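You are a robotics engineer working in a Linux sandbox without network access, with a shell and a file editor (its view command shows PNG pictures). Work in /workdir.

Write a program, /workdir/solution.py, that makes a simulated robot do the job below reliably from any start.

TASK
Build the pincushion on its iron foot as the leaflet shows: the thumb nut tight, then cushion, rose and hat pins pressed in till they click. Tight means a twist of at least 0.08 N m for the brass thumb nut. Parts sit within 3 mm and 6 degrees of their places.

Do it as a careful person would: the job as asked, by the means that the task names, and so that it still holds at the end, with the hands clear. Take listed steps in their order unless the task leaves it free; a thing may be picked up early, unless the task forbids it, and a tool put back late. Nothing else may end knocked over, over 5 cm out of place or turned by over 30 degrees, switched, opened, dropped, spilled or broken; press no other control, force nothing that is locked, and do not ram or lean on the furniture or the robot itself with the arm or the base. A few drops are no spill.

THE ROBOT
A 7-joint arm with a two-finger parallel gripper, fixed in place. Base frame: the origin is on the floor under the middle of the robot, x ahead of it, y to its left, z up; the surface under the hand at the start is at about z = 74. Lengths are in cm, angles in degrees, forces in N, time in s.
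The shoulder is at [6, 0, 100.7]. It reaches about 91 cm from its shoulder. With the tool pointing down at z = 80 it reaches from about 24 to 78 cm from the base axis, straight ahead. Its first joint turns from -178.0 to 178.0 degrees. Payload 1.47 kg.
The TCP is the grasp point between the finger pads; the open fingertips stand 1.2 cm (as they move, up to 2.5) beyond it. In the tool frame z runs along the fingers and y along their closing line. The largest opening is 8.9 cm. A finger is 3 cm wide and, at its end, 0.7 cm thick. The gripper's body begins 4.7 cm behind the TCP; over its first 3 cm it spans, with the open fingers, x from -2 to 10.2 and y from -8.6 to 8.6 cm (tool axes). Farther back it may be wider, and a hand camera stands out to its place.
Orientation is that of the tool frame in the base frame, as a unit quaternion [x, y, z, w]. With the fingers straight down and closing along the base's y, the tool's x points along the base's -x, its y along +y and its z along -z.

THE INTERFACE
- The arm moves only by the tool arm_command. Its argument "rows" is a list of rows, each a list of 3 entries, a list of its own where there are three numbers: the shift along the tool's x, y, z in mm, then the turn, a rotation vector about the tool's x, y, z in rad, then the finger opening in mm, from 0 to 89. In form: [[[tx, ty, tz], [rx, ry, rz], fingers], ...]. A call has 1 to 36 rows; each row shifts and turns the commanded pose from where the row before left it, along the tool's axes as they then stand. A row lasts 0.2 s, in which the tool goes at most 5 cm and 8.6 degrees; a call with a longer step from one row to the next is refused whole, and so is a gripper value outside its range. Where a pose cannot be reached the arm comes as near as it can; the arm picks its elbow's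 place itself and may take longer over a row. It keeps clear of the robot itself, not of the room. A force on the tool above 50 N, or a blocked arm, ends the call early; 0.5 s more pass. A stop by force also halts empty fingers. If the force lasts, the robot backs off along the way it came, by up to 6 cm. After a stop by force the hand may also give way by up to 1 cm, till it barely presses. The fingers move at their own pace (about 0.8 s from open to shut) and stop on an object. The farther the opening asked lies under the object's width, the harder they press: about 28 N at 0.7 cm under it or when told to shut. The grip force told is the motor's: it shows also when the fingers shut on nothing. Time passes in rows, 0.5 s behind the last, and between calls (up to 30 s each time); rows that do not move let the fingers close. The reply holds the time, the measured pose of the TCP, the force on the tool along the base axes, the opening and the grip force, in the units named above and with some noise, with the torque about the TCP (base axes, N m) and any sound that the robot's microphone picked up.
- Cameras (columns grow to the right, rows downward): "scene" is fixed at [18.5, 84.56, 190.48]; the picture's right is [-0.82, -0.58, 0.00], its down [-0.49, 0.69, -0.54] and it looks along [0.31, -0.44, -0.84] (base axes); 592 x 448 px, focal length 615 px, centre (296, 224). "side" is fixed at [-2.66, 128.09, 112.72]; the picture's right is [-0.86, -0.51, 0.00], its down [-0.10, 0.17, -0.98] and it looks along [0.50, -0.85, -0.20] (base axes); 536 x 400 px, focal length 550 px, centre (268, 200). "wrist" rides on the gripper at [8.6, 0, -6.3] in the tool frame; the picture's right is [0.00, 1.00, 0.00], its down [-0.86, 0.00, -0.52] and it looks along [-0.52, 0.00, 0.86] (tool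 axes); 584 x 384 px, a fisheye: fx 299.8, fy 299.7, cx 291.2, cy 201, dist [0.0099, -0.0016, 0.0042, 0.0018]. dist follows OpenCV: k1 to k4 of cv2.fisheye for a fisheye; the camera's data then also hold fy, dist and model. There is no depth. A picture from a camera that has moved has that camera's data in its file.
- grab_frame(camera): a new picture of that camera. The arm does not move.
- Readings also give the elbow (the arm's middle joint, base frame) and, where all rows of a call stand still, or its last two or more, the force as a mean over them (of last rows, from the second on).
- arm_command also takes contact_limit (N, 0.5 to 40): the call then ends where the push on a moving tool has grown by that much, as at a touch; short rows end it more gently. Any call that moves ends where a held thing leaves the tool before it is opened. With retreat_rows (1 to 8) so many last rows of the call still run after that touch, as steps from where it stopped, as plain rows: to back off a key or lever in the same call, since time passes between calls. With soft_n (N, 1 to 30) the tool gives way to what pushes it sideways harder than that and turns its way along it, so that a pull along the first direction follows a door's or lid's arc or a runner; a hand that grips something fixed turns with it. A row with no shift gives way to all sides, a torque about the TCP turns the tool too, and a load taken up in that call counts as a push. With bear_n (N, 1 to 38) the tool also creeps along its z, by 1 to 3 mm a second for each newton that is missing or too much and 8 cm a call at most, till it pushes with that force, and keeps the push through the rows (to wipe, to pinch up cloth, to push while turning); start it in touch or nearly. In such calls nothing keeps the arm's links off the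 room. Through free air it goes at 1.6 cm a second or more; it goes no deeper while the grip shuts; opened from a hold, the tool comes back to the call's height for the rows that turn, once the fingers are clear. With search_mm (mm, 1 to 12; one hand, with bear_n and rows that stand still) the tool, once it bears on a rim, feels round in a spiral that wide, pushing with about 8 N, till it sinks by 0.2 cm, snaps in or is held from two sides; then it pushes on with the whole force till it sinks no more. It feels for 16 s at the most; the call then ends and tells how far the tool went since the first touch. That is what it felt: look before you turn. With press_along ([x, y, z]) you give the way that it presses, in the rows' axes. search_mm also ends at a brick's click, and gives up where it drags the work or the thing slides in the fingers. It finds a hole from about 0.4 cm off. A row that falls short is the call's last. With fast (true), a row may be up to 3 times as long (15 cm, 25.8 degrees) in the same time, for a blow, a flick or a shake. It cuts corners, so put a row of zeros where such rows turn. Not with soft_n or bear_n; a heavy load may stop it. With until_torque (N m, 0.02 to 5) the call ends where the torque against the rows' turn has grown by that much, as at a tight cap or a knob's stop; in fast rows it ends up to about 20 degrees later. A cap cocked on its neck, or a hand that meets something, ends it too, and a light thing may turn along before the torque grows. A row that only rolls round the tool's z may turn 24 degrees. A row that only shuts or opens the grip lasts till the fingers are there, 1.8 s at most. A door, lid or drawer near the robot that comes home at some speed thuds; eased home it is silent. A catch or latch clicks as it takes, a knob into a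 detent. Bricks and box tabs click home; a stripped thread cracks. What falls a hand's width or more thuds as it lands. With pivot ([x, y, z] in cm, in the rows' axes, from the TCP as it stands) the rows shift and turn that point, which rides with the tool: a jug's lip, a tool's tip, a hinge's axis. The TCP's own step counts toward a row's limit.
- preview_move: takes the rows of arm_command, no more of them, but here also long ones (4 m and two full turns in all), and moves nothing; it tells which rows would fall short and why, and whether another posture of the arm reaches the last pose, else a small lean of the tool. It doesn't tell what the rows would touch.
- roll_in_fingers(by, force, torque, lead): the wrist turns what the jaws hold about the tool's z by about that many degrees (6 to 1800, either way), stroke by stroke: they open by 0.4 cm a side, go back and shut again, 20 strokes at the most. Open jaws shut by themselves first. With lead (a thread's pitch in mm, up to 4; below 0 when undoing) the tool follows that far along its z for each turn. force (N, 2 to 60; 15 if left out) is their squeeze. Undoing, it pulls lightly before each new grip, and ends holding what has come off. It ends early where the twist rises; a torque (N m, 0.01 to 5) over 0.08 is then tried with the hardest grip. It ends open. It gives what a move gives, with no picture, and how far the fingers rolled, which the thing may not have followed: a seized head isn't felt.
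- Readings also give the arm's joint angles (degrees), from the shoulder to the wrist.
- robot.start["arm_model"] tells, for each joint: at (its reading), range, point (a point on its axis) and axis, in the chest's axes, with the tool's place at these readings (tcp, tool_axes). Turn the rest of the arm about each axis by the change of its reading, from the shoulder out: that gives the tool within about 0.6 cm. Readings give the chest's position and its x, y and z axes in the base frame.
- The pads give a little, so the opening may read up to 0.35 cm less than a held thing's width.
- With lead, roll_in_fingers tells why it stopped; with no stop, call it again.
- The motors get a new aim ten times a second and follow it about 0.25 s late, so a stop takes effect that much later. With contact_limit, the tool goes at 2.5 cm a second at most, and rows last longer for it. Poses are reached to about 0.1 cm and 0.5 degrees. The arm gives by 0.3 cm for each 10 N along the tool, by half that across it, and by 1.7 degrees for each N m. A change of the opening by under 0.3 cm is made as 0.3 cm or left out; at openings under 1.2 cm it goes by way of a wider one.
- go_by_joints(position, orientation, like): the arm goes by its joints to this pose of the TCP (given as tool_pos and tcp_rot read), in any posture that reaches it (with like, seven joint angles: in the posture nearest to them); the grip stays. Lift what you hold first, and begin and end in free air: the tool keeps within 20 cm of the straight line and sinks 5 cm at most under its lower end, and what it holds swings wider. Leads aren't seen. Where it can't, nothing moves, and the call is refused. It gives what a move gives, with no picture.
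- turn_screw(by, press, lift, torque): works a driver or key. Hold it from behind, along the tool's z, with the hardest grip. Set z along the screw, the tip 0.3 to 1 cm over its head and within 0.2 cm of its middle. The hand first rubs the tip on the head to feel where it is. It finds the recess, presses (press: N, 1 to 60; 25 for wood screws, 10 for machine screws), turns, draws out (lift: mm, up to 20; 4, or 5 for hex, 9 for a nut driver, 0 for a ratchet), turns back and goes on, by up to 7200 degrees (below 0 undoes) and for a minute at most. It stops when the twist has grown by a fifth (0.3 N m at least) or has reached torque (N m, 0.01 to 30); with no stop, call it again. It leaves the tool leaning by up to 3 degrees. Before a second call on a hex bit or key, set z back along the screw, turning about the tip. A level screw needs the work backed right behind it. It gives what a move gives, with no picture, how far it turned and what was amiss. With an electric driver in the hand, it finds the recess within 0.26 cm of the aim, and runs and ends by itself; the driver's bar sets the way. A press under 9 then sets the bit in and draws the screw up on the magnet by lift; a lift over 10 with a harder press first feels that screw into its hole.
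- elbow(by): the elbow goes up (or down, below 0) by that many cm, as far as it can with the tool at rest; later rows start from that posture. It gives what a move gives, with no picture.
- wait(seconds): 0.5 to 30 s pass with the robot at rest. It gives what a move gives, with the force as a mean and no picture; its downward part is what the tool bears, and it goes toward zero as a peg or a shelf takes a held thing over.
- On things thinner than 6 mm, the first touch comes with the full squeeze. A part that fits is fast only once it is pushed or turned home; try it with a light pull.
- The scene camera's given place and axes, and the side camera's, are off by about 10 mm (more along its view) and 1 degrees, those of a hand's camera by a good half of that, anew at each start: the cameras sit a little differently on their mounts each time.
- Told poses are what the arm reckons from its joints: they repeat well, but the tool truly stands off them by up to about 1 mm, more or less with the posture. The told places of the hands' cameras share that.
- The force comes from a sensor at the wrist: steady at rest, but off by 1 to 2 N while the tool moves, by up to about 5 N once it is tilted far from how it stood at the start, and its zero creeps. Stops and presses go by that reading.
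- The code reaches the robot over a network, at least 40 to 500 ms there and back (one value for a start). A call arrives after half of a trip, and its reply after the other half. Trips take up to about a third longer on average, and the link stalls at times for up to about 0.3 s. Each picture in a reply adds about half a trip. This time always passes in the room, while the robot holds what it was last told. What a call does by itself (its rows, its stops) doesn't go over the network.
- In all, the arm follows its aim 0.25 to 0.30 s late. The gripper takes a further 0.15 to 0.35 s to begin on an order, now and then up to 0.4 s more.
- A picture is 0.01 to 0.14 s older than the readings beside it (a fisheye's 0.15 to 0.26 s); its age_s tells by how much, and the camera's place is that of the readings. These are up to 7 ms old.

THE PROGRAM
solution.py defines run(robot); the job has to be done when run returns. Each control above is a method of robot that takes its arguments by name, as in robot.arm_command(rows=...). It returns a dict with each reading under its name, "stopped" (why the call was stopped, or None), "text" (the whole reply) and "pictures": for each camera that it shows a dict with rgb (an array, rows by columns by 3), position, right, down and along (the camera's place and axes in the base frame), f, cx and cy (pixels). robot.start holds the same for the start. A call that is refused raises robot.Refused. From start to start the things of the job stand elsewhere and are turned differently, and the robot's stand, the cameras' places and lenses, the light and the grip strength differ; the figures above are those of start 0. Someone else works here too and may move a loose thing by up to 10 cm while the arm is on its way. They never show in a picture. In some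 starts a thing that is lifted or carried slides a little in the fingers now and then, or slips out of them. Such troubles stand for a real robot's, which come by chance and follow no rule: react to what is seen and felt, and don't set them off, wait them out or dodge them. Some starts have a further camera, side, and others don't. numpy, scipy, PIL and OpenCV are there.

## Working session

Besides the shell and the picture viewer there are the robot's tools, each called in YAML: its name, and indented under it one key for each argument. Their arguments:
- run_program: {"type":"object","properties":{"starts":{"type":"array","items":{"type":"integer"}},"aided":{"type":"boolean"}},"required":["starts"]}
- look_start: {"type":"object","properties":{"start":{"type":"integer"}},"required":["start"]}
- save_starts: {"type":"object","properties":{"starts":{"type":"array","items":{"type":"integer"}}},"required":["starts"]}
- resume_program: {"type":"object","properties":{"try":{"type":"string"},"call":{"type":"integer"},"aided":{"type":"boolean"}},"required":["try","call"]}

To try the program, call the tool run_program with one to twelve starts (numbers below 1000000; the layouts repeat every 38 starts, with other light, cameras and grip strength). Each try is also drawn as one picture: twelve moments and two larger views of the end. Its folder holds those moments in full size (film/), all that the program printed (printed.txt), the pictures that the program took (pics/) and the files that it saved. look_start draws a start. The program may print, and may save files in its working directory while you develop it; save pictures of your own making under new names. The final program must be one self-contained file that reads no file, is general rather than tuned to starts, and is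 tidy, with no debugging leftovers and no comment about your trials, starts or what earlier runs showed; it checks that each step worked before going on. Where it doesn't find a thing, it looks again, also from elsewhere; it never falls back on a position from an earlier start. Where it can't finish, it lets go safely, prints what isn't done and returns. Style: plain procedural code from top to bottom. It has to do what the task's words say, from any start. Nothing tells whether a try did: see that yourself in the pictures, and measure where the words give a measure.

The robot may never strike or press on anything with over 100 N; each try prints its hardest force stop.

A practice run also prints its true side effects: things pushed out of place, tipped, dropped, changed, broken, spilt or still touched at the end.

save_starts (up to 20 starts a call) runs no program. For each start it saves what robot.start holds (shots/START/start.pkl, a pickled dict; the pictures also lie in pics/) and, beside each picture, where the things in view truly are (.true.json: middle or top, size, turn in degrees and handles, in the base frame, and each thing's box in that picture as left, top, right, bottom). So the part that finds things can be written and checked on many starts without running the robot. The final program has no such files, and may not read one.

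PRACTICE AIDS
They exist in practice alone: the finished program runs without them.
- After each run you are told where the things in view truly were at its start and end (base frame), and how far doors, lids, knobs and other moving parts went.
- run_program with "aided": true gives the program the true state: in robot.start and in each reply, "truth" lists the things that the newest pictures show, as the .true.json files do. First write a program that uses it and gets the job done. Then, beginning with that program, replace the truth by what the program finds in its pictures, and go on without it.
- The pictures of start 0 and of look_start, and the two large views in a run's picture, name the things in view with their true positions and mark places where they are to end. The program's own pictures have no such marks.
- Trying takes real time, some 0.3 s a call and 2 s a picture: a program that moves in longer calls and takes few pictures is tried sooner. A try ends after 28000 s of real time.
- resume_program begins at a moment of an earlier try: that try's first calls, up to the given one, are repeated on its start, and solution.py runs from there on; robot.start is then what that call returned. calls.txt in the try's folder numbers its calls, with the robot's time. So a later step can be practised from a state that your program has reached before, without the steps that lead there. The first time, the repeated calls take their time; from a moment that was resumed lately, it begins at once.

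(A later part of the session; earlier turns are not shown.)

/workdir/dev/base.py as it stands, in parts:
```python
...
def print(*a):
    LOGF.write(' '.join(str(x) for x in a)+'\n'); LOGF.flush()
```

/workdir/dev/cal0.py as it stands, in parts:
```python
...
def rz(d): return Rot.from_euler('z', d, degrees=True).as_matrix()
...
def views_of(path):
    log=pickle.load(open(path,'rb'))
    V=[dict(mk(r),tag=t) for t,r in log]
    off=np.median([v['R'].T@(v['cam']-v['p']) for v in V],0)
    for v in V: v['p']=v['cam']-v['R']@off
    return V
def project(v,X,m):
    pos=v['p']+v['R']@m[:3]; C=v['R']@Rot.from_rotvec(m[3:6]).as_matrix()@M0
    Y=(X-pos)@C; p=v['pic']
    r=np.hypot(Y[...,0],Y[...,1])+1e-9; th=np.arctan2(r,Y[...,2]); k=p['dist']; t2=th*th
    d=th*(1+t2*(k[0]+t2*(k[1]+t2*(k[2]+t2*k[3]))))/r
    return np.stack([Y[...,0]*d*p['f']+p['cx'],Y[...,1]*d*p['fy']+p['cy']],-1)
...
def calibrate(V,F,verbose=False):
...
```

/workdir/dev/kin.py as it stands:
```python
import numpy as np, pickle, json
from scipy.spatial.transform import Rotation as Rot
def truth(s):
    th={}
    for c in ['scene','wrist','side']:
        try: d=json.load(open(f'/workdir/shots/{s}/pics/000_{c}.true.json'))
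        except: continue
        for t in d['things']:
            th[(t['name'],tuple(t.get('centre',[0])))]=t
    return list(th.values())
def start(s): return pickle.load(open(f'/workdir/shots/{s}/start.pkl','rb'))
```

View /tmp/a.png

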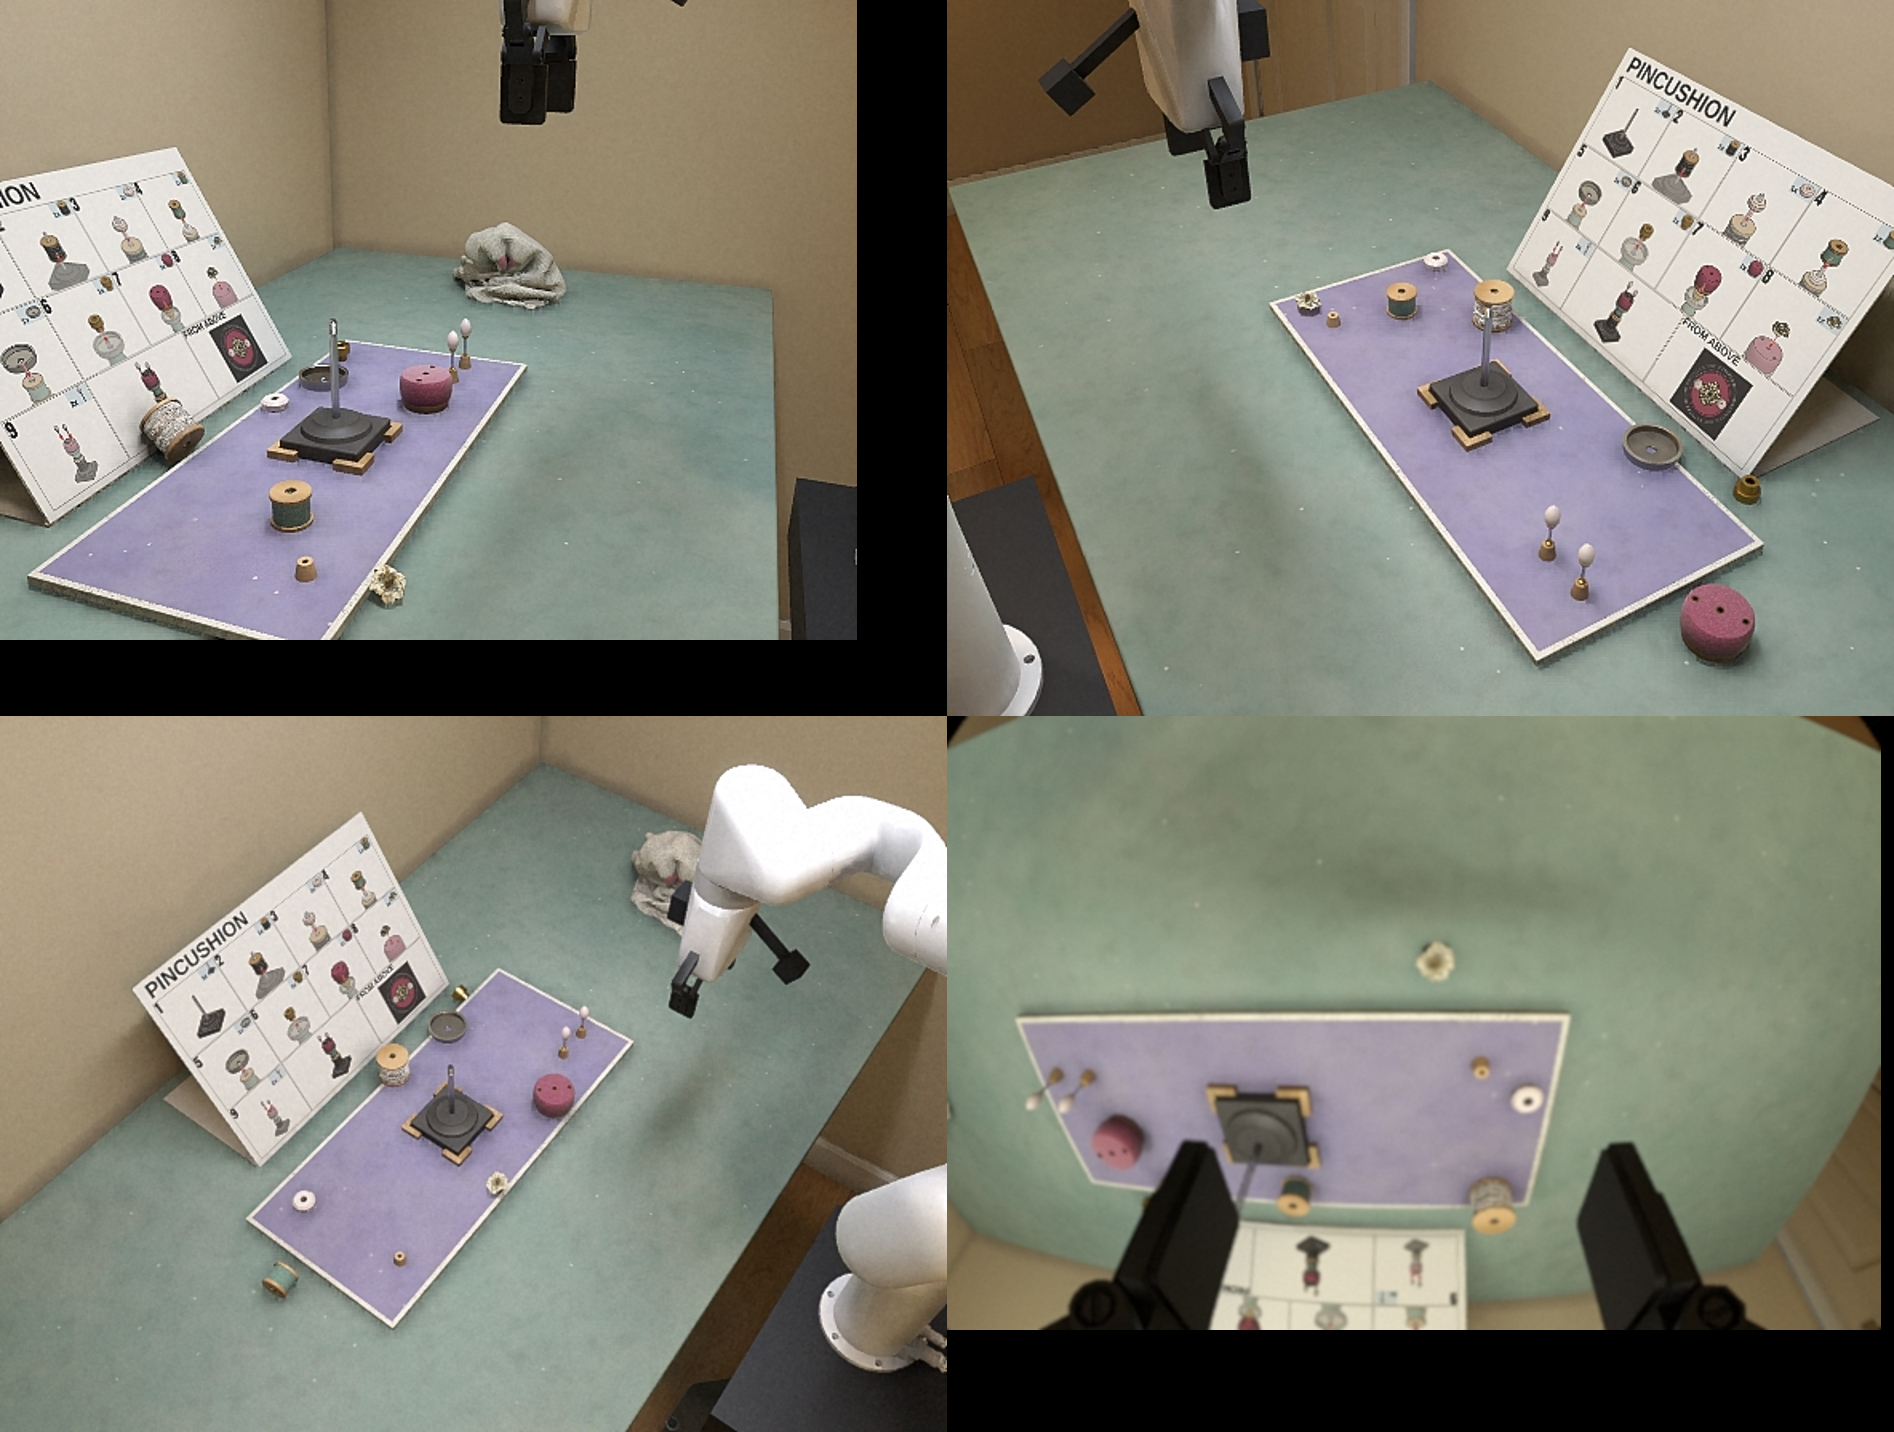

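```bash
cd /workdir; df -h . | tail -1; cat runs/006_start1/pics/005_wrist.json | cut -c1-900; echo; cat > /tmp/l.py <<'E'
import sys; sys.path.insert(0,'dev')
from kin import *
from cal0 import *
np.set_printoptions(precision=4,suppress=True,linewidth=150)
for s in (0,1,2,3):
    st=start(s); p=st['pictures']['wrist']; R=Rot.from_quat(st['tcp_rot']).as_matrix()
    print(st['tcp_rot'],st['tool_pos'],p['position'],p['right'],(R.T@np.array([p['right'],p['down'],p['along']]).T).ravel(), R.T@(np.array(p['position'])-st['tool_pos']))
for s,F in ((1,(59.5,23)),(2,(59.5,8))):
    V=[v for v in views_of(f'/workdir/runs/006_start{s}/log.pkl') if v['tag']=='cal']
    x=calibrate(V,F)
    lf=[t for v in V for t in v['truth'] if 'leaf' in t['name']]
    print(x,lf[:1])
    ims=[]
    for v in V:
        im=cv2.resize(v['rgb'],None,fx=1.5,fy=1.5)
        if lf:
            c=np.array(lf[0]['centre']); Rz=rz(lf[0]['yaw']+90 if abs(lf[0]['yaw'])>45 else lf[0]['yaw'])
            if abs(lf[0]['yaw'])>45 and lf[0]['yaw']>0: Rz=rz(lf[0]['yaw']-90)
            P=[[-9.65,y,0.2] for y in np.arange(-21,21.1,1)]+[[-9.65+h*np.tan(np.radians(26.8)),y,h+.2] for y in (-21,21) for h in np.arange(0,26.5,1)]
            P=np.array(P)@Rz.T+[c[0],c[1],74]
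            for u in project(v,P,x)*1.5+.25: cv2.circle(im,(int(round(u[0])),int(round(u[1]))),1,(255,0,0),-1)
        ims.append(im)
    Image.fromarray(np.vstack([np.hstack(ims[i:i+2]) for i in (0,2,4)])).save(f'/tmp/b{s}.png')
E
python3 /tmp/l.py
```

```text
/dev/vda        252G  1.8G   80G   3% /
{"position": [45.97, 22.42, 108.38], "right": [-0.0572, 0.9984, 0.0013], "down": [0.8542, 0.0483, 0.5178], "along": [0.5169, 0.0308, -0.8555], "f": 299.8, "cx": 291.2, "cy": 201.0, "fy": 299.7, "dist": [0.0099, -0.0016, 0.0042, 0.0018], "model": "fisheye", "age_s": 0.222}

[0.0, 1.0, 0.0, 0.0] [41.15, -10.86, 102.39] [ 32.48 -10.77 108.73] [0.0007 1.     0.0001] [-0.0007 -0.8559 -0.5171  1.     -0.0007 -0.0003 -0.0001 -0.5171  0.8559] [ 8.67  0.09 -6.34]
[0.0, 1.0, 0.0, 0.0] [53.28, -3.6, 104.1] [ 44.72  -3.65 110.43] [-0.      1.      0.0007] [ 0.     -0.8557 -0.5175  1.     -0.0003  0.0006 -0.0007 -0.5175  0.8557] [ 8.56 -0.05 -6.33]
[-0.001, 1.0, 0.0, 0.0] [35.79, 14.12, 106.55] [ 27.22  14.02 112.87] [-0.0014  1.     -0.0011] [-0.0006 -0.8547 -0.5191  1.     -0.     -0.0012  0.0011 -0.5191  0.8547] [ 8.5702 -0.0829 -6.32  ]
[-0.001, 1.0, -0.001, 0.0] [45.22, 9.81, 102.38] [ 36.67   9.81 108.69] [-0.0015  1.      0.0002] [-0.0005 -0.8551 -0.5184  1.     -0.0015  0.0017 -0.0022 -0.5184  0.8551] [ 8.55    0.0045 -6.31  ]
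[ 8.7546  0.8849 -6.5243 -0.0073  0.0027 -0.0052 59.5722 23.0231 75.047   0.0069  0.6086] [{'name': 'pincushion leaflet', 'centre': [85.9, 19.5, 87.3], 'size': [42.0, 19.3, 26.5], 'yaw': -88.0, 'tilt': 0, 'foot_top_z': [74.0, 100.5]}]
[ 8.6549 -0.6928 -6.8714 -0.0018 -0.0013  0.0073 59.6545  7.9059 75.0982 -0.1877  0.6196] [{'name': 'pincushion leaflet', 'centre': [86.0, 8.0, 87.3], 'size': [42.0, 19.3, 26.5], 'yaw': -90.0, 'tilt': 0, 'foot_top_z': [74.0, 100.5]}]
```

View /tmp/b2.png

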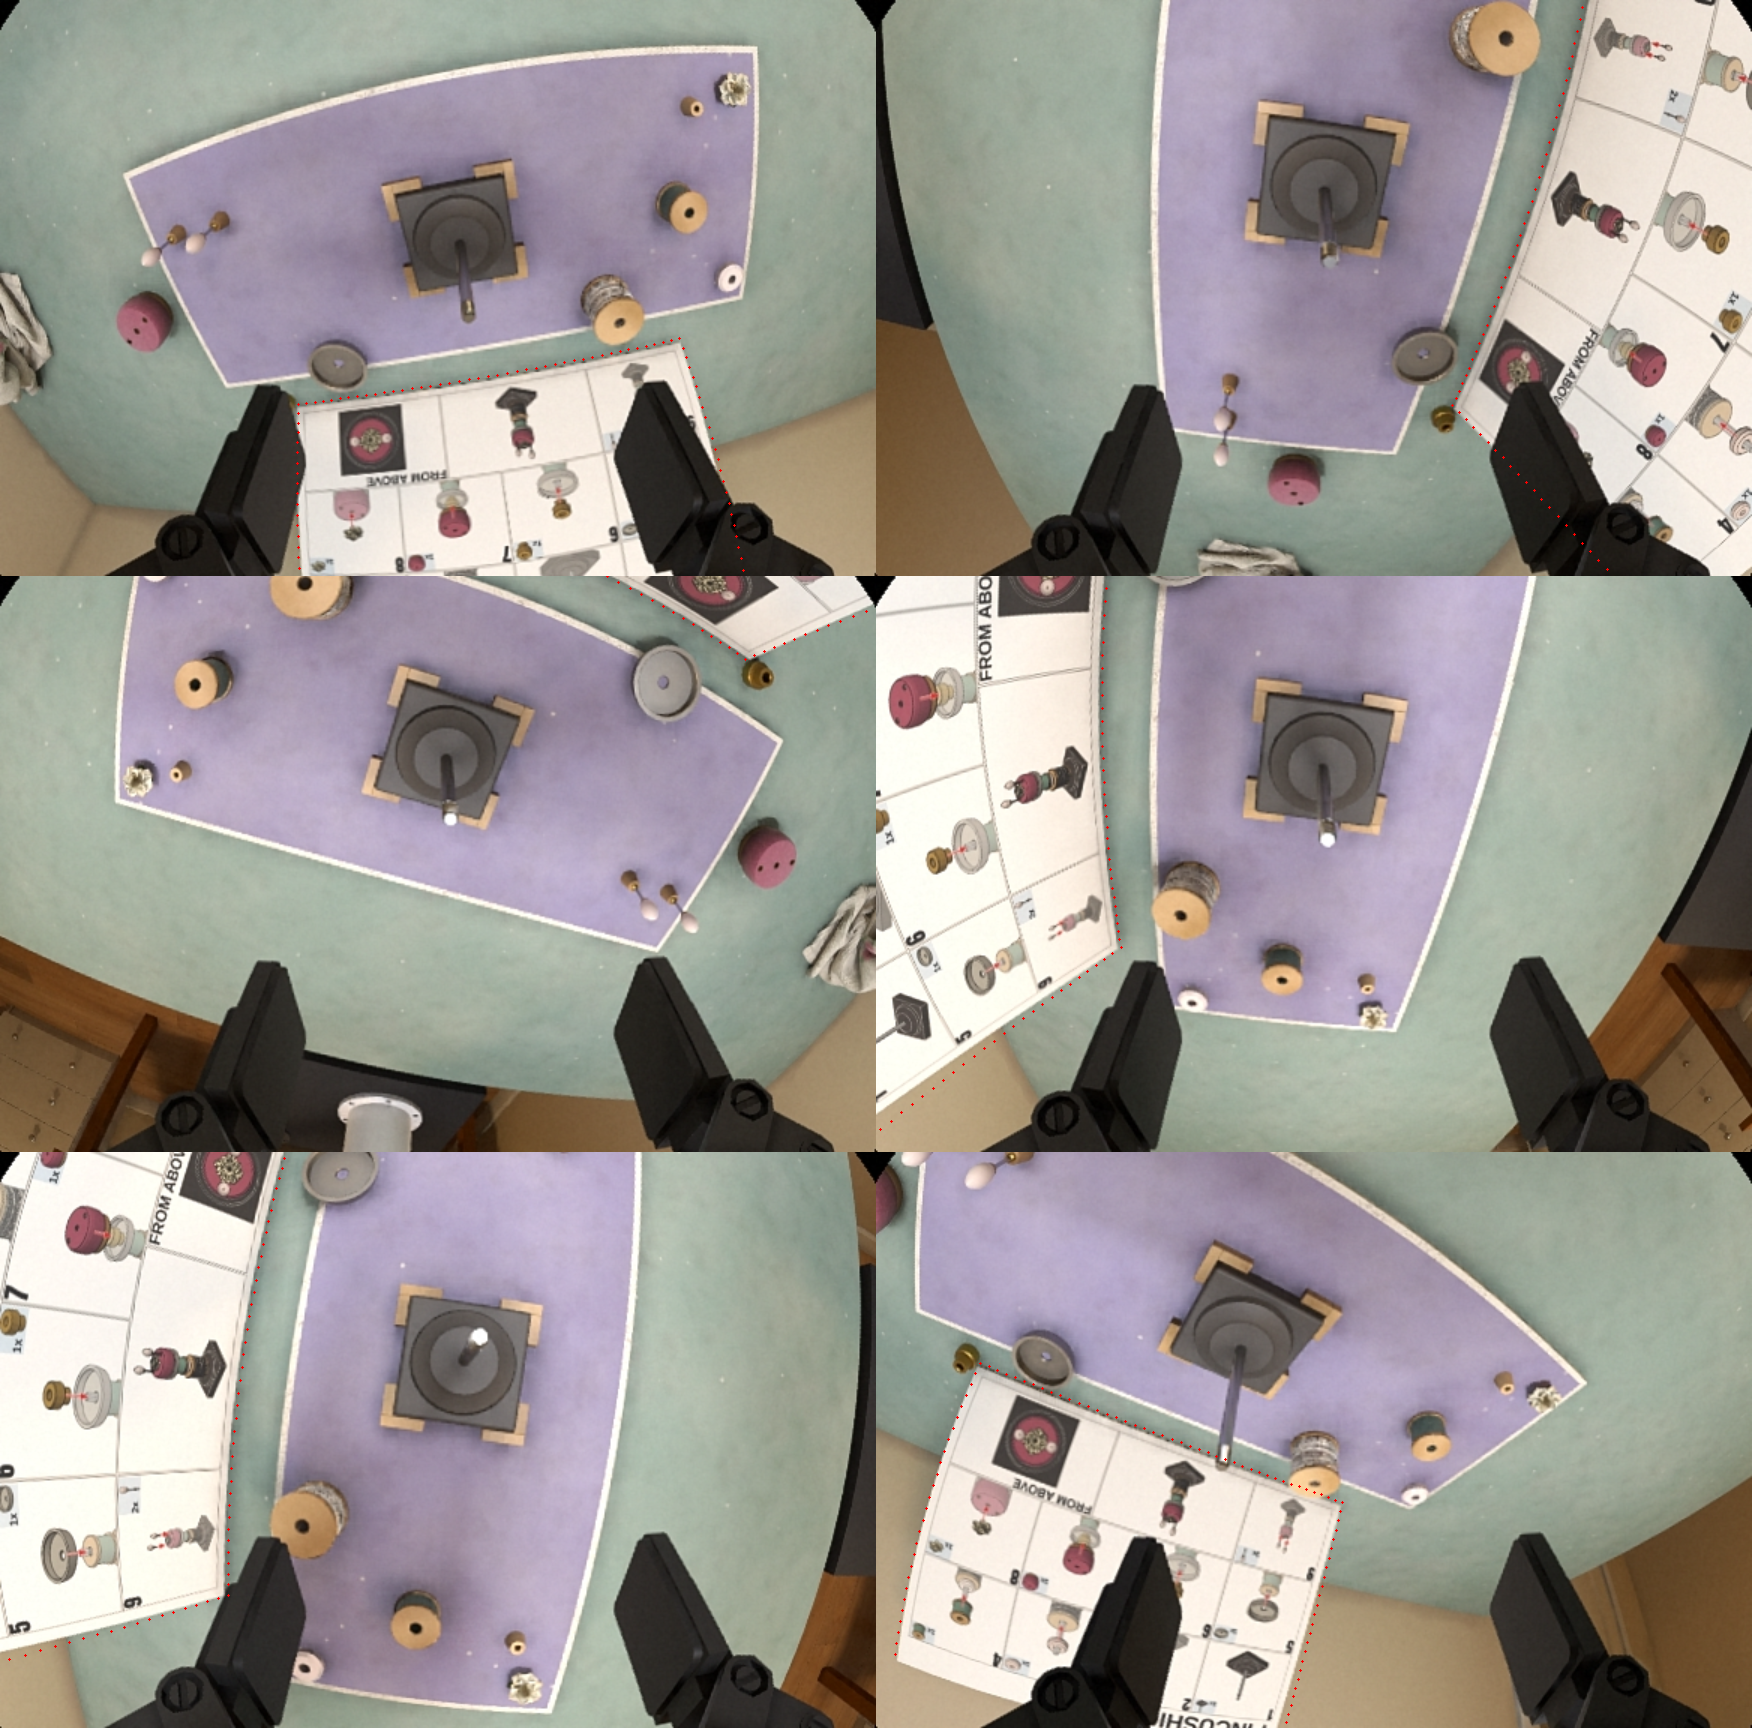

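```bash
mkdir -p /workdir/src && cd /workdir && cat > src/a_arm.py <<'E'
"""Build the pincushion on its iron foot. Lengths are in cm, angles in degrees."""
import cv2
import numpy as np
from scipy.spatial.transform import Rotation

EX, EY, EZ = np.eye(3)
DOWN = np.diag([-1.0, 1.0, -1.0])   # tool axes with the fingers straight down
TABLE = 74.0                        # height of the table top
BOARD = (12.5, 28.0, 1.1)           # half depth, half length and thickness of the project board
ROD = 13.2                          # height of the rod's tip over the board
LEAFLET = (21.0, 26.5, 28.0)        # half width, height and lean of the leaflet
WIDE = 8.9                          # largest opening of the fingers

S = {}                              # all that is known of the robot and the scene


# ---------------------------------------------------------------- geometry

def unit(v):
    return v / (np.linalg.norm(v, axis=-1, keepdims=True) + 1e-12)


def turn(axis, degrees):
    """Rotation matrices about the axis, one for each angle."""
    return Rotation.from_rotvec(np.radians(degrees)[..., None] * axis).as_matrix()


def angle(a, b):
    return np.degrees(np.arccos(np.clip((unit(a) * unit(b)).sum(-1), -1, 1)))


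def swing(a, b):
    """The smallest rotation that takes direction a to direction b."""
    return turn(unit(np.cross(a, b) + 1e-9 * across(a)), angle(a, b))


def across(a):
    return unit(np.cross(a, [0.0123, 0.9998, 0.0157]))


def grid(*values):
    return [g.ravel() for g in np.meshgrid(*values, indexing='ij')]


# ---------------------------------------------------------------- the arm

def note(reply):
    S['p'] = np.array(reply['tool_pos'], float)
    S['R'] = Rotation.from_quat(reply['tcp_rot']).as_matrix()
    S['q'] = np.array(reply['joint angles'], float)
    S['width'] = reply['width']
    S['force'] = np.array(reply['contact_force'], float)
    S['clicks'] += 'snap' in str(reply.get('heard', ''))
    return reply


def forward(q):
    """Tool poses, and points and directions of the joint axes, for rows of joint angles."""
    arm = S['arm']
    R, t = np.tile(np.eye(3), (len(q), 1, 1)), np.tile(S['chest'], (len(q), 1))
    points, axes = [], []
    for j in range(7):
        point, axis = np.array(arm['point'][j]), unit(np.array(arm['axis'][j]))
        points.append(R @ point + t)
        axes.append(R @ axis)
        R = R @ turn(axis, q[:, j] - arm['at'][j])
        t = points[-1] - R @ point
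    return R @ arm['tcp'] + t, R @ np.transpose(arm['tool_axes']), np.stack(points, 1), np.stack(axes, 1)


def inverse(p, R):
    """Elbow-up joint angles for tool poses, and which of them are well within reach."""
    p, R = p.reshape(-1, 3), R.reshape(-1, 3, 3)
    low, high = np.transpose(S['arm']['range'])
    wrist = p - 24 * R[:, :, 2] - S['chest'] - S['arm']['point'][0]
    q = np.tile([0.0, 15, 0, 85, 0, 70, 0], (len(p), 1))
    q[:, 0] = np.degrees(np.arctan2(wrist[:, 1], wrist[:, 0]))
    rest = np.swapaxes(forward(q)[1], 1, 2) @ R
    q[:, 6] = np.degrees(np.arctan2(rest[:, 1, 0] - rest[:, 0, 1], rest[:, 0, 0] + rest[:, 1, 1]))
    ease = np.array([1, 1, 0.3, 1, 1, 1, 1])[:, None]
    for _ in range(24):
        p1, R1, points, axes = forward(q)
        error = np.hstack([p - p1, 25 * Rotation.from_matrix(R @ np.swapaxes(R1, 1, 2)).as_rotvec()])
        J = np.concatenate([np.cross(axes, p1[:, None] - points), 25 * axes], 2)
        step = (J * ease) @ np.linalg.solve(np.swapaxes(J, 1, 2) @ (J * ease) + 2 * np.eye(6), error[..., None])
        step = np.degrees(step[..., 0])
        q += step / np.maximum(1, np.abs(step).max(1, keepdims=True) / 25)
        q[:, :6] = np.clip(q[:, :6], low[:6] + 5, high[:6] - 5)
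    q[:, 6] = (q[:, 6] + 180) % 360 - 180
    return q, (np.linalg.norm(error, axis=1) < 0.05) & (np.abs(q[:, 6]) < 163) & (q[:, 3] < 150)


def rows_through(poses, step):
    """Rows that lead from the present pose through the given ones."""
    rows, p, R = [], S['p'], S['R']
    for p1, R1 in poses:
        spin = Rotation.from_matrix(R.T @ R1).as_rotvec()
        n = int(np.ceil(max(1e-3, np.linalg.norm(p1 - p) / step, np.degrees(np.linalg.norm(spin)) / 8.3)))
        for i in range(n):
            axes = R @ Rotation.from_rotvec(spin * i / n).as_matrix()
            rows.append([(10 * (p1 - p) @ axes / n).tolist(), (spin / n).tolist(), 10 * S['opening']])
        p, R = p1, R1
    return rows


def rest_rows(n):
    return [[[0, 0, 0], [0, 0, 0], 10 * S['opening']]] * n


def send(robot, rows, **options):
    """Run the rows; True if nothing stopped them."""
    for i in range(0, len(rows), 36):
        if note(robot.arm_command(rows=rows[i:i + 36], **options))['stopped']:
            return False
    return True


def move(robot, p, R=None, step=3.0, rest=0, **options):
    return send(robot, rows_through([(p, S['R'] if R is None else R)], step) + rest_rows(rest), **options)


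def set_fingers(robot, opening):
    S['opening'] = float(np.clip(opening, 0, WIDE))
    send(robot, rest_rows(2))


E
cat > src/c_room.py <<'E'
# ---------------------------------------------------------------- keeping clear of things

def fingertip(width):
    """How far the fingertips stand beyond the TCP at this opening."""
    return float(np.sqrt(5.5 ** 2 - (width / 2 - 0.9) ** 2) - 3.0)


def hand_balls(width):
    """The hand as balls (x, y, z, radius) in the tool frame."""
    finger = [(x, y, 0, 0) for x in (-1.5, 0, 1.5) for y in (0, 0.7)]
    finger += [(x, 0.37, back, 0.37) for x in (-1.15, -0.58, 0, 0.58, 1.15) for back in (0.37, 1.0, 1.7)]
    finger += [(x, 0.6, back, 0.6) for x in (-0.95, 0, 0.95) for back in (2.4, 3.3)]
    finger += [(x, y, back, r) for x in (-0.5, 0.5) for y, back, r in ((1.3, 4.4, 1.2), (2.5, 5.8, 1.7), (2.6, 7.6, 1.8))]
    balls = [(x, side * (width / 2 + y), fingertip(width) - back, r) for x, y, back, r in finger for side in (-1, 1)]
    balls += [(x, y, -5.45, 0.8) for x in (-1.2, -0.6, 0, 0.6, 1.2) for y in (-3, -2, -1, 0, 1, 2, 3)]
    balls += [(0, y, -7.2, 2.5) for y in (-3, 0, 3)]
    balls += [(0, y, z, 4.3) for y in (-1.5, 1.5) for z in (-10.5, -14)]
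    balls += [(-4, y, z, 2.6) for y in (-1.5, 1.5) for z in (-8.8, -11)]
    balls += [(8.9, 0, -6.8, 2.7), (7.4, 0, -9.5, 1.6), (6, 0, -11.3, 1.6), (4.6, 0, -13, 1.6)]
    balls += [(0, 0, z, 6.0) for z in (-19, -23, -27)]
    return np.array(balls)


def to_box(X, middle, half):
    d = np.abs(X - np.float32(middle)) - np.float32(half)
    return np.linalg.norm(np.maximum(d, 0), axis=-1) + np.minimum(d.max(-1), 0)


def to_cylinder(X, middle, axis, radius, half):
    d = X - np.float32(middle)
    h = d @ np.float32(axis)
    side, end = np.sqrt(np.maximum((d * d).sum(-1) - h * h, 0)) - radius, np.abs(h) - half
    return np.hypot(np.maximum(side, 0), np.maximum(end, 0)) + np.minimum(np.maximum(side, end), 0)


def to_ground(X):
    """Distance of points from the table and the board."""
    local = (X - np.float32(S['board'])) @ np.float32(S['board axes'])
    return np.minimum(local[..., 2] + BOARD[2], to_box(local, (0, 0, -BOARD[2]), BOARD))


def to_leaflet(X):
    local = (X - np.float32(S['leaflet'])) @ np.float32(S['leaflet axes'])
    lean = np.radians(LEAFLET[2])
    d = np.stack([local[..., 2] * np.sin(lean) - local[..., 0] * np.cos(lean),
                  np.abs(local[..., 1]) - S['leaflet reach'], local[..., 2] - LEAFLET[1]], -1)
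    return np.linalg.norm(np.maximum(d, 0), axis=-1) + np.minimum(d.max(-1), 0)


def to_things(X, but=()):
    """Distance of points from the leaflet, the foot and all parts but the named ones."""
    local = (X - np.float32(S['board'])) @ np.float32(S['board axes'])
    d = np.minimum(to_leaflet(X), to_box(local, (0, 0, 0), (5.2, 5.2, 1.4)))
    d = np.minimum(d, to_cylinder(local, (0, 0, 0), EZ, 3.4, 3.0))
    if 'rod' not in but:
        d = np.minimum(d, to_cylinder(X, S['rod'] - ROD / 2 * EZ, EZ, 0.4, ROD / 2))
    for name, (middle, axis) in S['poses'].items():
        if name not in but:
            d = np.minimum(d, to_cylinder(X, middle, axis, *size_of(name)))
    return d


def clearance(p, R, balls, but=()):
    """For each tool pose, the least gap between the balls and the ground, and between them and the things."""
    X = np.float32(p.reshape(-1, 1, 3) + balls[:, :3] @ np.swapaxes(R.reshape(-1, 3, 3), 1, 2))
    return (to_ground(X) - balls[:, 3]).min(1), (to_things(X, but) - balls[:, 3]).min(1)


def travel(robot, p, R):
    """Take the hand to a pose by the lowest route that is clear of everything; True on arrival."""
    goal, reached = inverse(p, R)
    if not reached[0]:
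        return False
    balls = np.vstack([hand_balls(S['width']), hand_balls(S['opening']), S['load']])
    but = [S['held']]
    ends = np.minimum(*clearance(np.array([S['p'], p]), np.array([S['R'], R]), balls, but))
    n = int(2 + max(np.abs(goal[0] - S['q']).max() / 6, np.linalg.norm(p - S['p']) / 3))
    t = np.linspace(0, 1, n)[:, None]
    axes = forward(S['q'] + t * (goal - S['q']))[1]
    axes[0], axes[-1] = S['R'], R
    routes = []
    for back, height in zip(*grid([0, 6, 14], [0, 12, 16, 20, 25, 31])):
        a, b = [np.array([e[0] - back, e[1], max(e[2], TABLE + height)]) for e in (S['p'], p)]
        up, down = np.linspace(S['p'], a, 9), np.linspace(b, p, 9)
        places = np.vstack([up, a + t * (b - a), down])
        turns = np.concatenate([[S['R']] * 9, axes, [R] * 9])
        away = np.linalg.norm(places[:, None] - [S['p'], p], axis=2)
        wanted = np.minimum(1.6, (np.minimum(ends, 0.5) - 0.1 + 0.15 * away).min(1))
        lack = (wanted - np.minimum(*clearance(places, turns, balls, but))).max()
        if lack < 0 and (np.linalg.norm(forward(inverse(places, turns)[0])[0] - places, axis=1) < 0.2).all():
            routes.append((a, b))
            break
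    if not routes:
        return False
    a, b = routes[0]
    poses = [(a, S['R'])] * 2 + list(zip(a + t * (b - a), axes))[1:] + [(b, R), (p, R)]
    poses = [pose for i, pose in enumerate(poses) if (i > 1 or np.linalg.norm(a - S['p']) > 0.1)]
    return send(robot, rows_through(poses, 3.2) + rest_rows(3)) and np.linalg.norm(S['p'] - p) < 0.6


def viewpoints(target, distances, elevations, count, seen=()):
    """Reachable tool poses that look at the target from well spread directions."""
    bearing, elevation, distance = grid(np.arange(0, 360, 15), elevations, distances)
    R = turn(EZ, bearing) @ turn(EY, elevation - 59.0) @ DOWN
    look = R @ S['lens axes'][:, 2]
    p = target - distance[:, None] * look - R @ S['lens place']
    sight = target - look[:, None] * np.linspace(4.5, 16, 24)[:, None]
    good = (np.minimum(*clearance(p, R, hand_balls(WIDE))) > 2.0) & (to_things(sight, ['rod']).min(1) > 0.6)
    if not good.any():
        return []
    p, R, look, distance = p[good], R[good], look[good], distance[good]
    q, good = inverse(p, R)
    seen, chosen, last = list(seen), [], S['q']
    while len(chosen) < count and good.any():
        spread = np.min([np.minimum(angle(look, s), 55) for s in seen], 0) if seen else 0
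        worth = spread - 0.04 * np.abs(q - last).sum(1) - 1.5 * distance - 0.3 * np.abs(q[:, 4])
        k = np.argmax(np.where(good, worth, -np.inf))
        good &= angle(look, look[k]) > 12
        seen.append(look[k])
        chosen.append(k)
        last = q[k]
    chosen.sort(key=lambda k: q[k, 6] * -np.sign(S['q'][6]))
    return [(p[k], R[k]) for k in chosen]


E
cat > src/b_cam.py <<'E'
# ---------------------------------------------------------------- pictures

def view_of(picture):
    """A picture with the camera's told pose and the colours on a logarithmic scale."""
    log = np.log(cv2.GaussianBlur(np.float32(picture['rgb']), (0, 0), 0.7) + 8)
    axes = Rotation.from_matrix(np.transpose([picture['right'], picture['down'], picture['along']])).as_matrix()
    return dict(picture, log=log, told=(np.array(picture['position'], float), axes))


def lens_of(view, shift=None):
    """Place and axes of the camera, corrected for how it truly sits on the hand."""
    place, axes = view['told']
    if 'dist' not in view:
        return place, axes
    shift = S['lens shift'] if shift is None else shift
    return place + axes @ shift[:3], axes @ Rotation.from_rotvec(shift[3:6]).as_matrix()


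def project(view, X, shift=None):
    place, axes = lens_of(view, shift)
    Y = (X - place) @ axes
    if 'dist' not in view:
        return Y[..., :2] / np.maximum(Y[..., 2:], 1e-3) * view['f'] + [view['cx'], view['cy']]
    r = np.hypot(Y[..., 0], Y[..., 1]) + 1e-9
    theta = np.arctan2(r, Y[..., 2])
    t, k = theta * theta, view['dist']
    scale = theta * (1 + t * (k[0] + t * (k[1] + t * (k[2] + t * k[3])))) / r
    return Y[..., :2] * scale[..., None] * [view['f'], view['fy']] + [view['cx'], view['cy']]


def sample(image, pixels):
    """The image's values at arrays of pixel positions; zero outside of it."""
    flat = np.float32(pixels).reshape(-1, 2)
    n = len(flat)
    flat = np.vstack([flat, np.zeros((-n % 1024, 2), np.float32)]).reshape(-1, 1024, 2)
    values = cv2.remap(image, flat, None, cv2.INTER_LINEAR).reshape((-1,) + image.shape[2:])
    return values[:n].reshape(pixels.shape[:-1] + image.shape[2:])


def open_pixels(view):
    """One where the picture shows the scene, zero on the fingers and beyond the lens's circle."""
    mask = np.zeros(view['rgb'].shape[:2], np.uint8)
    if 'dist' not in view:
        return np.float32(mask + 1)
    mask[4:-4, 4:-4] = 1
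    rows, columns = np.indices(mask.shape)
    mask[np.hypot(columns - view['cx'], rows - view['cy']) > 315] = 0
    tip = fingertip(view['width'])
    for side in (-1, 1):
        for shape in (((0, 0), (0.75, 0), (0, 3.9), (1.5, 3.9)), ((0, 3.9), (1.9, 3.9), (1.0, 6), (4.2, 6))):
            corners = [(x, side * (view['width'] / 2 + y), tip - back) for y, back in shape for x in (-1.55, 1.55)]
            outline = cv2.convexHull(np.int32(project(view, view['p'] + np.array(corners) @ view['R'].T)))
            cv2.fillConvexPoly(mask, outline, 0)
            cv2.polylines(mask, [outline], True, 0, 6)
    return np.float32(mask)


def look(robot):
    view = dict(view_of(robot.grab_frame(camera='wrist')['pictures']['wrist']), width=S['width'])
    view['R'] = view['told'][1] @ S['lens axes'].T
    view['p'] = view['told'][0] - view['R'] @ S['lens place']
    return view


# ---------------------------------------------------------------- the board and the leaflet

def find_board(views):
    """Middle of the lilac board, from where the views show lilac on the table; None if they don't."""
    x, y = np.arange(20, 100, 0.5), np.arange(-70, 80, 0.5)
    plane = np.stack(grid(x, y, [TABLE + BOARD[2]]), -1).reshape(len(x), len(y), 3)
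    votes, weight = 0, 0
    for view in views:
        log = cv2.GaussianBlur(view['log'], (0, 0), 1.5)
        pixels = project(view, plane)
        seen = sample(open_pixels(view), pixels) > 0.99
        red, green, blue = np.moveaxis(sample(log, pixels), -1, 0)
        lilac = (0.4 * red + 0.6 * blue - green > 0.07) & (blue - red > -0.12) & (green > 3.9)
        votes, weight = votes + lilac * seen, weight + seen
    votes = np.float32(np.where(weight > 0, votes / np.maximum(weight, 1) - 0.4, 0))
    cover = cv2.blur(votes, (int(4 * BOARD[1]) - 1, int(4 * BOARD[0]) - 1))
    if cover.max() < 0.12:
        return None
    return plane[cover > cover.max() - 0.004].mean(0)


def fit_outline(views, outline, start, spread, reaches):
    """Fit parameters so that the outline's points lie where the pictures grow brighter along its normals."""
    x, masks = start.copy(), [open_pixels(view) for view in views]
    for reach in reaches:
        A, b = [], []
        steps = np.arange(-reach - 1, reach + 1.1, 0.5)
        for view, mask in zip(views, masks):
            pixels, beside, outside = outline(view, x)
            along = unit(beside - pixels)
            normal = along[:, ::-1] * [1, -1]
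            normal *= np.sign(((outside - pixels) * normal).sum(1))[:, None]
            line = pixels[:, None] + steps[:, None] * normal[:, None]
            profile = sum(sample(view['log'], line + o * along[:, None])[..., 1] for o in (-1.5, 0, 1.5)) / 3
            rise = profile[:, 2:] - profile[:, :-2]
            i, j = np.arange(len(rise)), rise[:, 1:-1].argmax(1) + 1
            bend = np.minimum(rise[i, j - 1] - 2 * rise[i, j] + rise[i, j + 1], -1e-6)
            offset = steps[j + 1] + np.clip(0.25 * (rise[i, j - 1] - rise[i, j + 1]) / bend, -0.5, 0.5)
            good = (sample(mask, line).min(1) > 0.99) & (rise[i, j] > 0.025) & (profile.min(1) > 3.7)
            J = [((outline(view, x + 1e-4 * e)[0] - pixels) * normal).sum(1) / 1e-4 for e in np.eye(len(x))]
            A.append(np.transpose(J)[good])
            b.append(offset[good])
        A, b, step = np.vstack(A), np.concatenate(b), np.zeros(len(x))
        for cut in (reach, 0.6 * reach, 0.4 * reach):
            weight = np.clip(1 - ((b - A @ step) / max(cut, 1)) ** 2, 0, 1) ** 2
            step = np.linalg.solve(A.T @ (A * weight[:, None]) + np.diag(spread ** -2.0),
                                   A.T @ (weight * b) + (start - x) / spread ** 2)
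        x = x + step
    return x, weight.sum() / max(len(b), 100)


def board_outline(view, x):
    """The inner edge of the board's pale border; x is the lens shift, the board's place and turn, the border."""
    a, b = np.arange(-11, 11.1, 0.5), np.arange(-26.5, 26.6, 0.5)
    half = np.array(BOARD[:2]) - x[10]
    points = np.array([(s * half[0], y, 0) for s in (-1, 1) for y in b] + [(y, s * half[1], 0) for s in (-1, 1) for y in a])
    normals = np.repeat([-EX, EX, -EY, EY], [len(b), len(b), len(a), len(a)], 0)
    points = np.stack([points, points + 0.01 * np.cross(EZ, normals), points + 0.01 * normals])
    return project(view, points @ turn(EZ, x[9]).T + x[6:9], x)


def leaflet_outline(view, x):
    """The lower edge and the sides of the leaflet; x is the middle of that edge and its turn."""
    up = turn(EY, LEAFLET[2]) @ EZ
    a, b = np.arange(-20, 20.1, 1.0), np.arange(1, 12.1, 0.5)
    points = np.array([y * EY for y in a] + [s * LEAFLET[0] * EY + h * up for s in (-1, 1) for h in b])
    counts = [len(a), len(b), len(b)]
    points = np.stack([points, points + 0.01 * np.repeat([EY, up, up], counts, 0),
                       points + 0.01 * np.repeat([up, EY, -EY], counts, 0)])
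    return project(view, points @ turn(EZ, x[2]).T + [x[0], x[1], TABLE + 0.2])


def set_board(middle, yaw):
    S['board'], S['board axes'], S['rod'] = middle, turn(EZ, yaw), middle + ROD * EZ


def measure_board(views):
    """Find how the wrist camera sits on the hand together with the board's exact pose; True if they fit."""
    start = np.r_[np.zeros(6), S['board'], 0, 0.6]
    spread = np.r_[0.5, 0.5, 0.5, 0.01, 0.01, 0.01, 3, 3, 0.02, 3, 0.1]
    x, share = fit_outline(views, board_outline, start, spread, (16, 13, 10, 8, 6, 4, 3, 2, 2, 2))
    if share > 0.6:
        S['lens shift'] = x[:6]
        set_board(x[6:9], x[9])
    return share > 0.6


def measure_leaflet(views):
    """Find the leaflet behind the board; till then all the room there counts as taken."""
    places = np.stack(grid(np.arange(13, 24, 0.5), np.arange(-15, 15, 0.5), [0]), -1) + S['board'] * [1, 1, 0]
    contrast = np.zeros(len(places))
    for view in views:
        mask = open_pixels(view)
        edge, _, inside = np.swapaxes([leaflet_outline(view, x) for x in places], 0, 1)
        sides = np.stack([edge + 4 * unit(inside - edge), edge - 4 * unit(inside - edge)])
        light = sample(view['log'], sides)[..., 0]
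        contrast += (np.clip(light[0] - light[1], -0.3, 0.3) * (sample(mask, sides).min(0) > 0.99)).sum(1)
    x, share = fit_outline(views, leaflet_outline, places[contrast.argmax()], np.array([2.0, 2, 3]), (8, 6, 4, 3, 3))
    if share > 0.4:
        S['leaflet'], S['leaflet axes'] = np.array([x[0] - 0.15, x[1], TABLE]), turn(EZ, x[2])
        S['leaflet reach'] = LEAFLET[0]


E
cat > build.py <<'E'
import sys,glob
src=''.join(open(f).read() for f in sorted(glob.glob('/workdir/src/*.py')))
for t in sys.argv[1:]: src+='\n\n'+open(t).read()
open('/workdir/solution.py','w').write(src.rstrip()+'\n')
compile(src,'solution.py','exec')
print(len(src.split('\n')),'lines')
E
cat > dev/lib.py <<'E'
import sys,glob,pickle,json
import numpy as np
from PIL import Image
np.set_printoptions(precision=2,suppress=True,linewidth=170)
for _f in sorted(glob.glob('/workdir/src/*.py')): exec(compile(open(_f).read(),_f,'exec'))
E
cat > /tmp/t.py <<'E'
exec(open('/workdir/dev/lib.py').read())
sys.path.insert(0,'/workdir/dev')
from kin import truth,start
import time
for s in range(38):
    st=start(s); S['lens shift']=np.zeros(6); S['clicks']=0; note(st)
    V=[dict(view_of(p),width=S['width'],p=S['p'],R=S['R']) for p in st['pictures'].values()]
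    T=truth(s); pins=sorted([t['centre'] for t in T if 'pin' in t['name'] and 'leaf' not in t['name']],key=lambda c:-c[1])
    F=np.array(pins[0][:2])+[5.5,19.5]
    b=find_board(V); b1=find_board([v for v in V if 'dist' not in v][:1])
    print(s,None if b is None else b[:2]-F,None if b1 is None else b1[:2]-F,end=' | ')
E
python3 /tmp/t.py
```

```text
0 [0.7 0.1] [ 1.75 -0.5 ] | 1 [0.79 0.14] [0.5  0.25] | 2 [-0.83  0.75] [0.  0.5] | 3 [-0.25  1.25] [0.25 3.5 ] | 4 [ 1.5 -0.5] [ 2.25 -0.25] | 5 [ 0.5 -1.5] [ 2.25 -1.  ] | 6 [0.  1.5] [-0.25  2.75] | 7 [-0.58  1.  ] [-1.75  4.  ] | 8 [0.   0.25] [0.   0.25] | 9 [-0.75  1.5 ] [-1.5  2. ] | 10 [ 0.33 -0.25] [-0.25  0.5 ] | 11 [0.25 0.5 ] [1.   0.75] | 12 [-0.5  1. ] [0.5 3. ] | 13 [0.   0.75] [0.75 1.25] | 14 [0.12 0.  ] [-0.25  0.  ] | 15 [ 1.12 -0.5 ] [ 1.75 -0.75] | 16 [-0.75  0.25] [0.25 0.25] | 17 [0.45 1.32] [0.25 2.  ] | 18 [ 0.75 -1.  ] [ 1. -1.] | 19 [-0.39  0.06] [-0.07  1.36] | 20 [-1.77  0.14] [-3.25  0.  ] | 21 [-0.03  0.62] [1.5 0. ] | 22 [-0.72 -0.11] [-1.5  -0.25] | 23 [-0.25  0.  ] [0.3 1.2] | 24 [ 1.   -0.75] [ 1.5  -1.75] | 25 [-0.62  0.5 ] [-0.25  1.5 ] | 26 [ 0.   -1.25] [ 0.56 -1.56] | 27 [ 0. -1.] [-1.  -0.5] | 28 [-0.3  1.1] [-0.85  0.65] | 29 [-0.2  1.9] [1.25 2.  ] | 30 [-0.17 -0.25] [-0.71  0.36] | 31 [ 0.19 -0.19] [-0.25 -0.25] | 32 [ 1.   -0.25] [0.08 2.83] | 33 [0.5 0. ] [ 2.7 -0.4] | 34 [0.25 0.  ] [ 4.17 -0.83] | 35 [-1.08  0.  ] [-0.5 -2. ] | 36 [-0.33 -0.25] [-0.25 -1.25] | 37 [0.25 0.5 ] [1.  0.5] | 
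```

```bash
cd /workdir && cat > src/e_survey.py <<'E'
# ---------------------------------------------------------------- looking round

def look_round(robot, target, distances, elevations, count, seen=()):
    """Pictures of the target from several sides."""
    views = []
    for p, R in viewpoints(target, distances, elevations, count, seen):
        if travel(robot, p, R):
            views.append(look(robot))
    return views


def survey(robot):
    """Pictures that show the whole work place, each spot from several sides."""
    views = []
    for along, count in ((0, 3), (18, 3), (-18, 3)):
        views += look_round(robot, S['board'] + [-1, along, 0], [33, 37], [55, 70, 85], count)
    return views


def settle_arm(robot, p, R):
    """Go by joints to a pose in free air, so that the arm takes its elbow-up posture."""
    q, _ = inverse(p, R)
    note(robot.go_by_joints(position=p.tolist(), orientation=Rotation.from_matrix(R).as_quat().tolist(), like=q[0].tolist()))


def begin(robot):
    """Take in the first readings and find the board in the first pictures."""
    start = robot.start
    S.update({'arm': start['arm_model'], 'chest': np.array(start['chest position'], float), 'clicks': 0,
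              'opening': WIDE, 'held': None, 'load': np.zeros((0, 4)), 'poses': {}, 'lens shift': np.zeros(6)})
    note(start)
    views = [dict(view_of(picture), width=S['width'], p=S['p'], R=S['R']) for picture in start['pictures'].values()]
    place, axes = next(view['told'] for view in views if 'dist' in view)
    S['lens place'], S['lens axes'] = (place - S['p']) @ S['R'], S['R'].T @ axes
    middle = find_board(views)
    set_board(middle, 0.0)
    S['leaflet'], S['leaflet axes'], S['leaflet reach'] = middle + [BOARD[0], 0, -BOARD[2]], np.eye(3), 60.0
    settle_arm(robot, np.array([0.7 * middle[0], 0.7 * middle[1], TABLE + 32]), turn(EZ, 90.0) @ DOWN)
    views = survey(robot)
    set_board(find_board(views), 0.0)
    ok = measure_board(views)
    measure_leaflet(views)
    return views, ok


E
cat > dev/dbg.py <<'E'
import pickle, time
np.set_printoptions(precision=2,suppress=True,linewidth=200)
LOGF=open('dbg.txt','w')
def dbg(*a):
    LOGF.write(' '.join(str(x) for x in a)+'\n'); LOGF.flush()
LOG=[]
_look=look
def look(robot):
    class P:
        def grab_frame(self,**k):
            self.r=robot.grab_frame(**k); return self.r
    pr=P(); v=_look(pr)
    if pr.r.get('truth') is not None:
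        S['truth']=pr.r['truth']
    LOG.append(dict({k:x for k,x in v.items() if k not in('rgb','log')},tag=S.get('tag'),truth=pr.r.get('truth'),at=(S['p'],S['R'],S['q']),time=S.get('time'),held=S.get('held'),n=len(LOG)))
    v['n']=len(LOG)-1
    return v
_note=note
def note(r):
    S['time']=r['time_s']; S['reply']=r
    return _note(r)
def dump():
    pickle.dump(dict(views=LOG,S={k:v for k,v in S.items() if k not in('reply','views','models')}),open('log.pkl','wb'))
_travel=travel
def travel(robot,p,R):
    t=S['time']; ok=_travel(robot,p,R)
    q=inverse(p,R)[0][0]
    dbg('travel',ok,f"t{S['time']:.0f} dt{S['time']-t:.1f}",p,'q',np.round(q).astype(int),'dq',np.round(S['q']-q).astype(int),'e',S['p']-p,S['reply']['stopped'] or '')
    return ok
E
cat > dev/collect.py <<'E'
NAMES={'lace bobbin':('lace',2.3,2.2),'pearl collar':('collar',1.5,.6),'green ribbon bobbin':('green',1.8,1.5),'tart tin':('tin',3,.6),'brass thumb nut':('nut',1.3,1.1),'velvet cushion':('cushion',2.9,1.9),'ivory paper rose':('rose',1.6,1.1),'pearl hat pin':('pin',.9,3)}
def size_of(name):
    r,h=[v[1:] for v in NAMES.values() if v[0]==name.split()[0]][0]
    return r+.5,h+.5
def run(robot):
    S['tag']='survey'
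    try:
        views,ok=begin(robot)
        dbg(ok,len(views),S['lens shift'],S['board'],S['leaflet'])
        for v in LOG:
            for t in v['truth']:
                if t['name'] in NAMES:
                    n=NAMES[t['name']][0]
                    if n=='pin': n+=' a' if t['centre'][1]>S['board'][1]-22 else ' b'
                    S['poses'][n]=(np.array(t['centre']),EZ)
        for n in sorted(S['poses'],key=lambda n:S['poses'][n][0][1]):
            if n=='pin b': continue
            S['tag']=n
            dbg(n,len(look_round(robot,S['poses'][n][0],[17,20,24],[38,50,65,80],4)))
        S['tag']='rod'
        look_round(robot,S['rod']-3*EZ,[19],[45,60],3)
        P=[]
        for i in range(12):
            send(robot,[[[0,5*(-1)**i,0],[0,0,0],89]]+rest_rows(2)); P.append(np.r_[S['p'],S['q'][6]])
        dbg(np.array(P[::2]))
    finally:
        dump()
E
python3 build.py dev/dbg.py dev/collect.py
```

```text
524 lines
```

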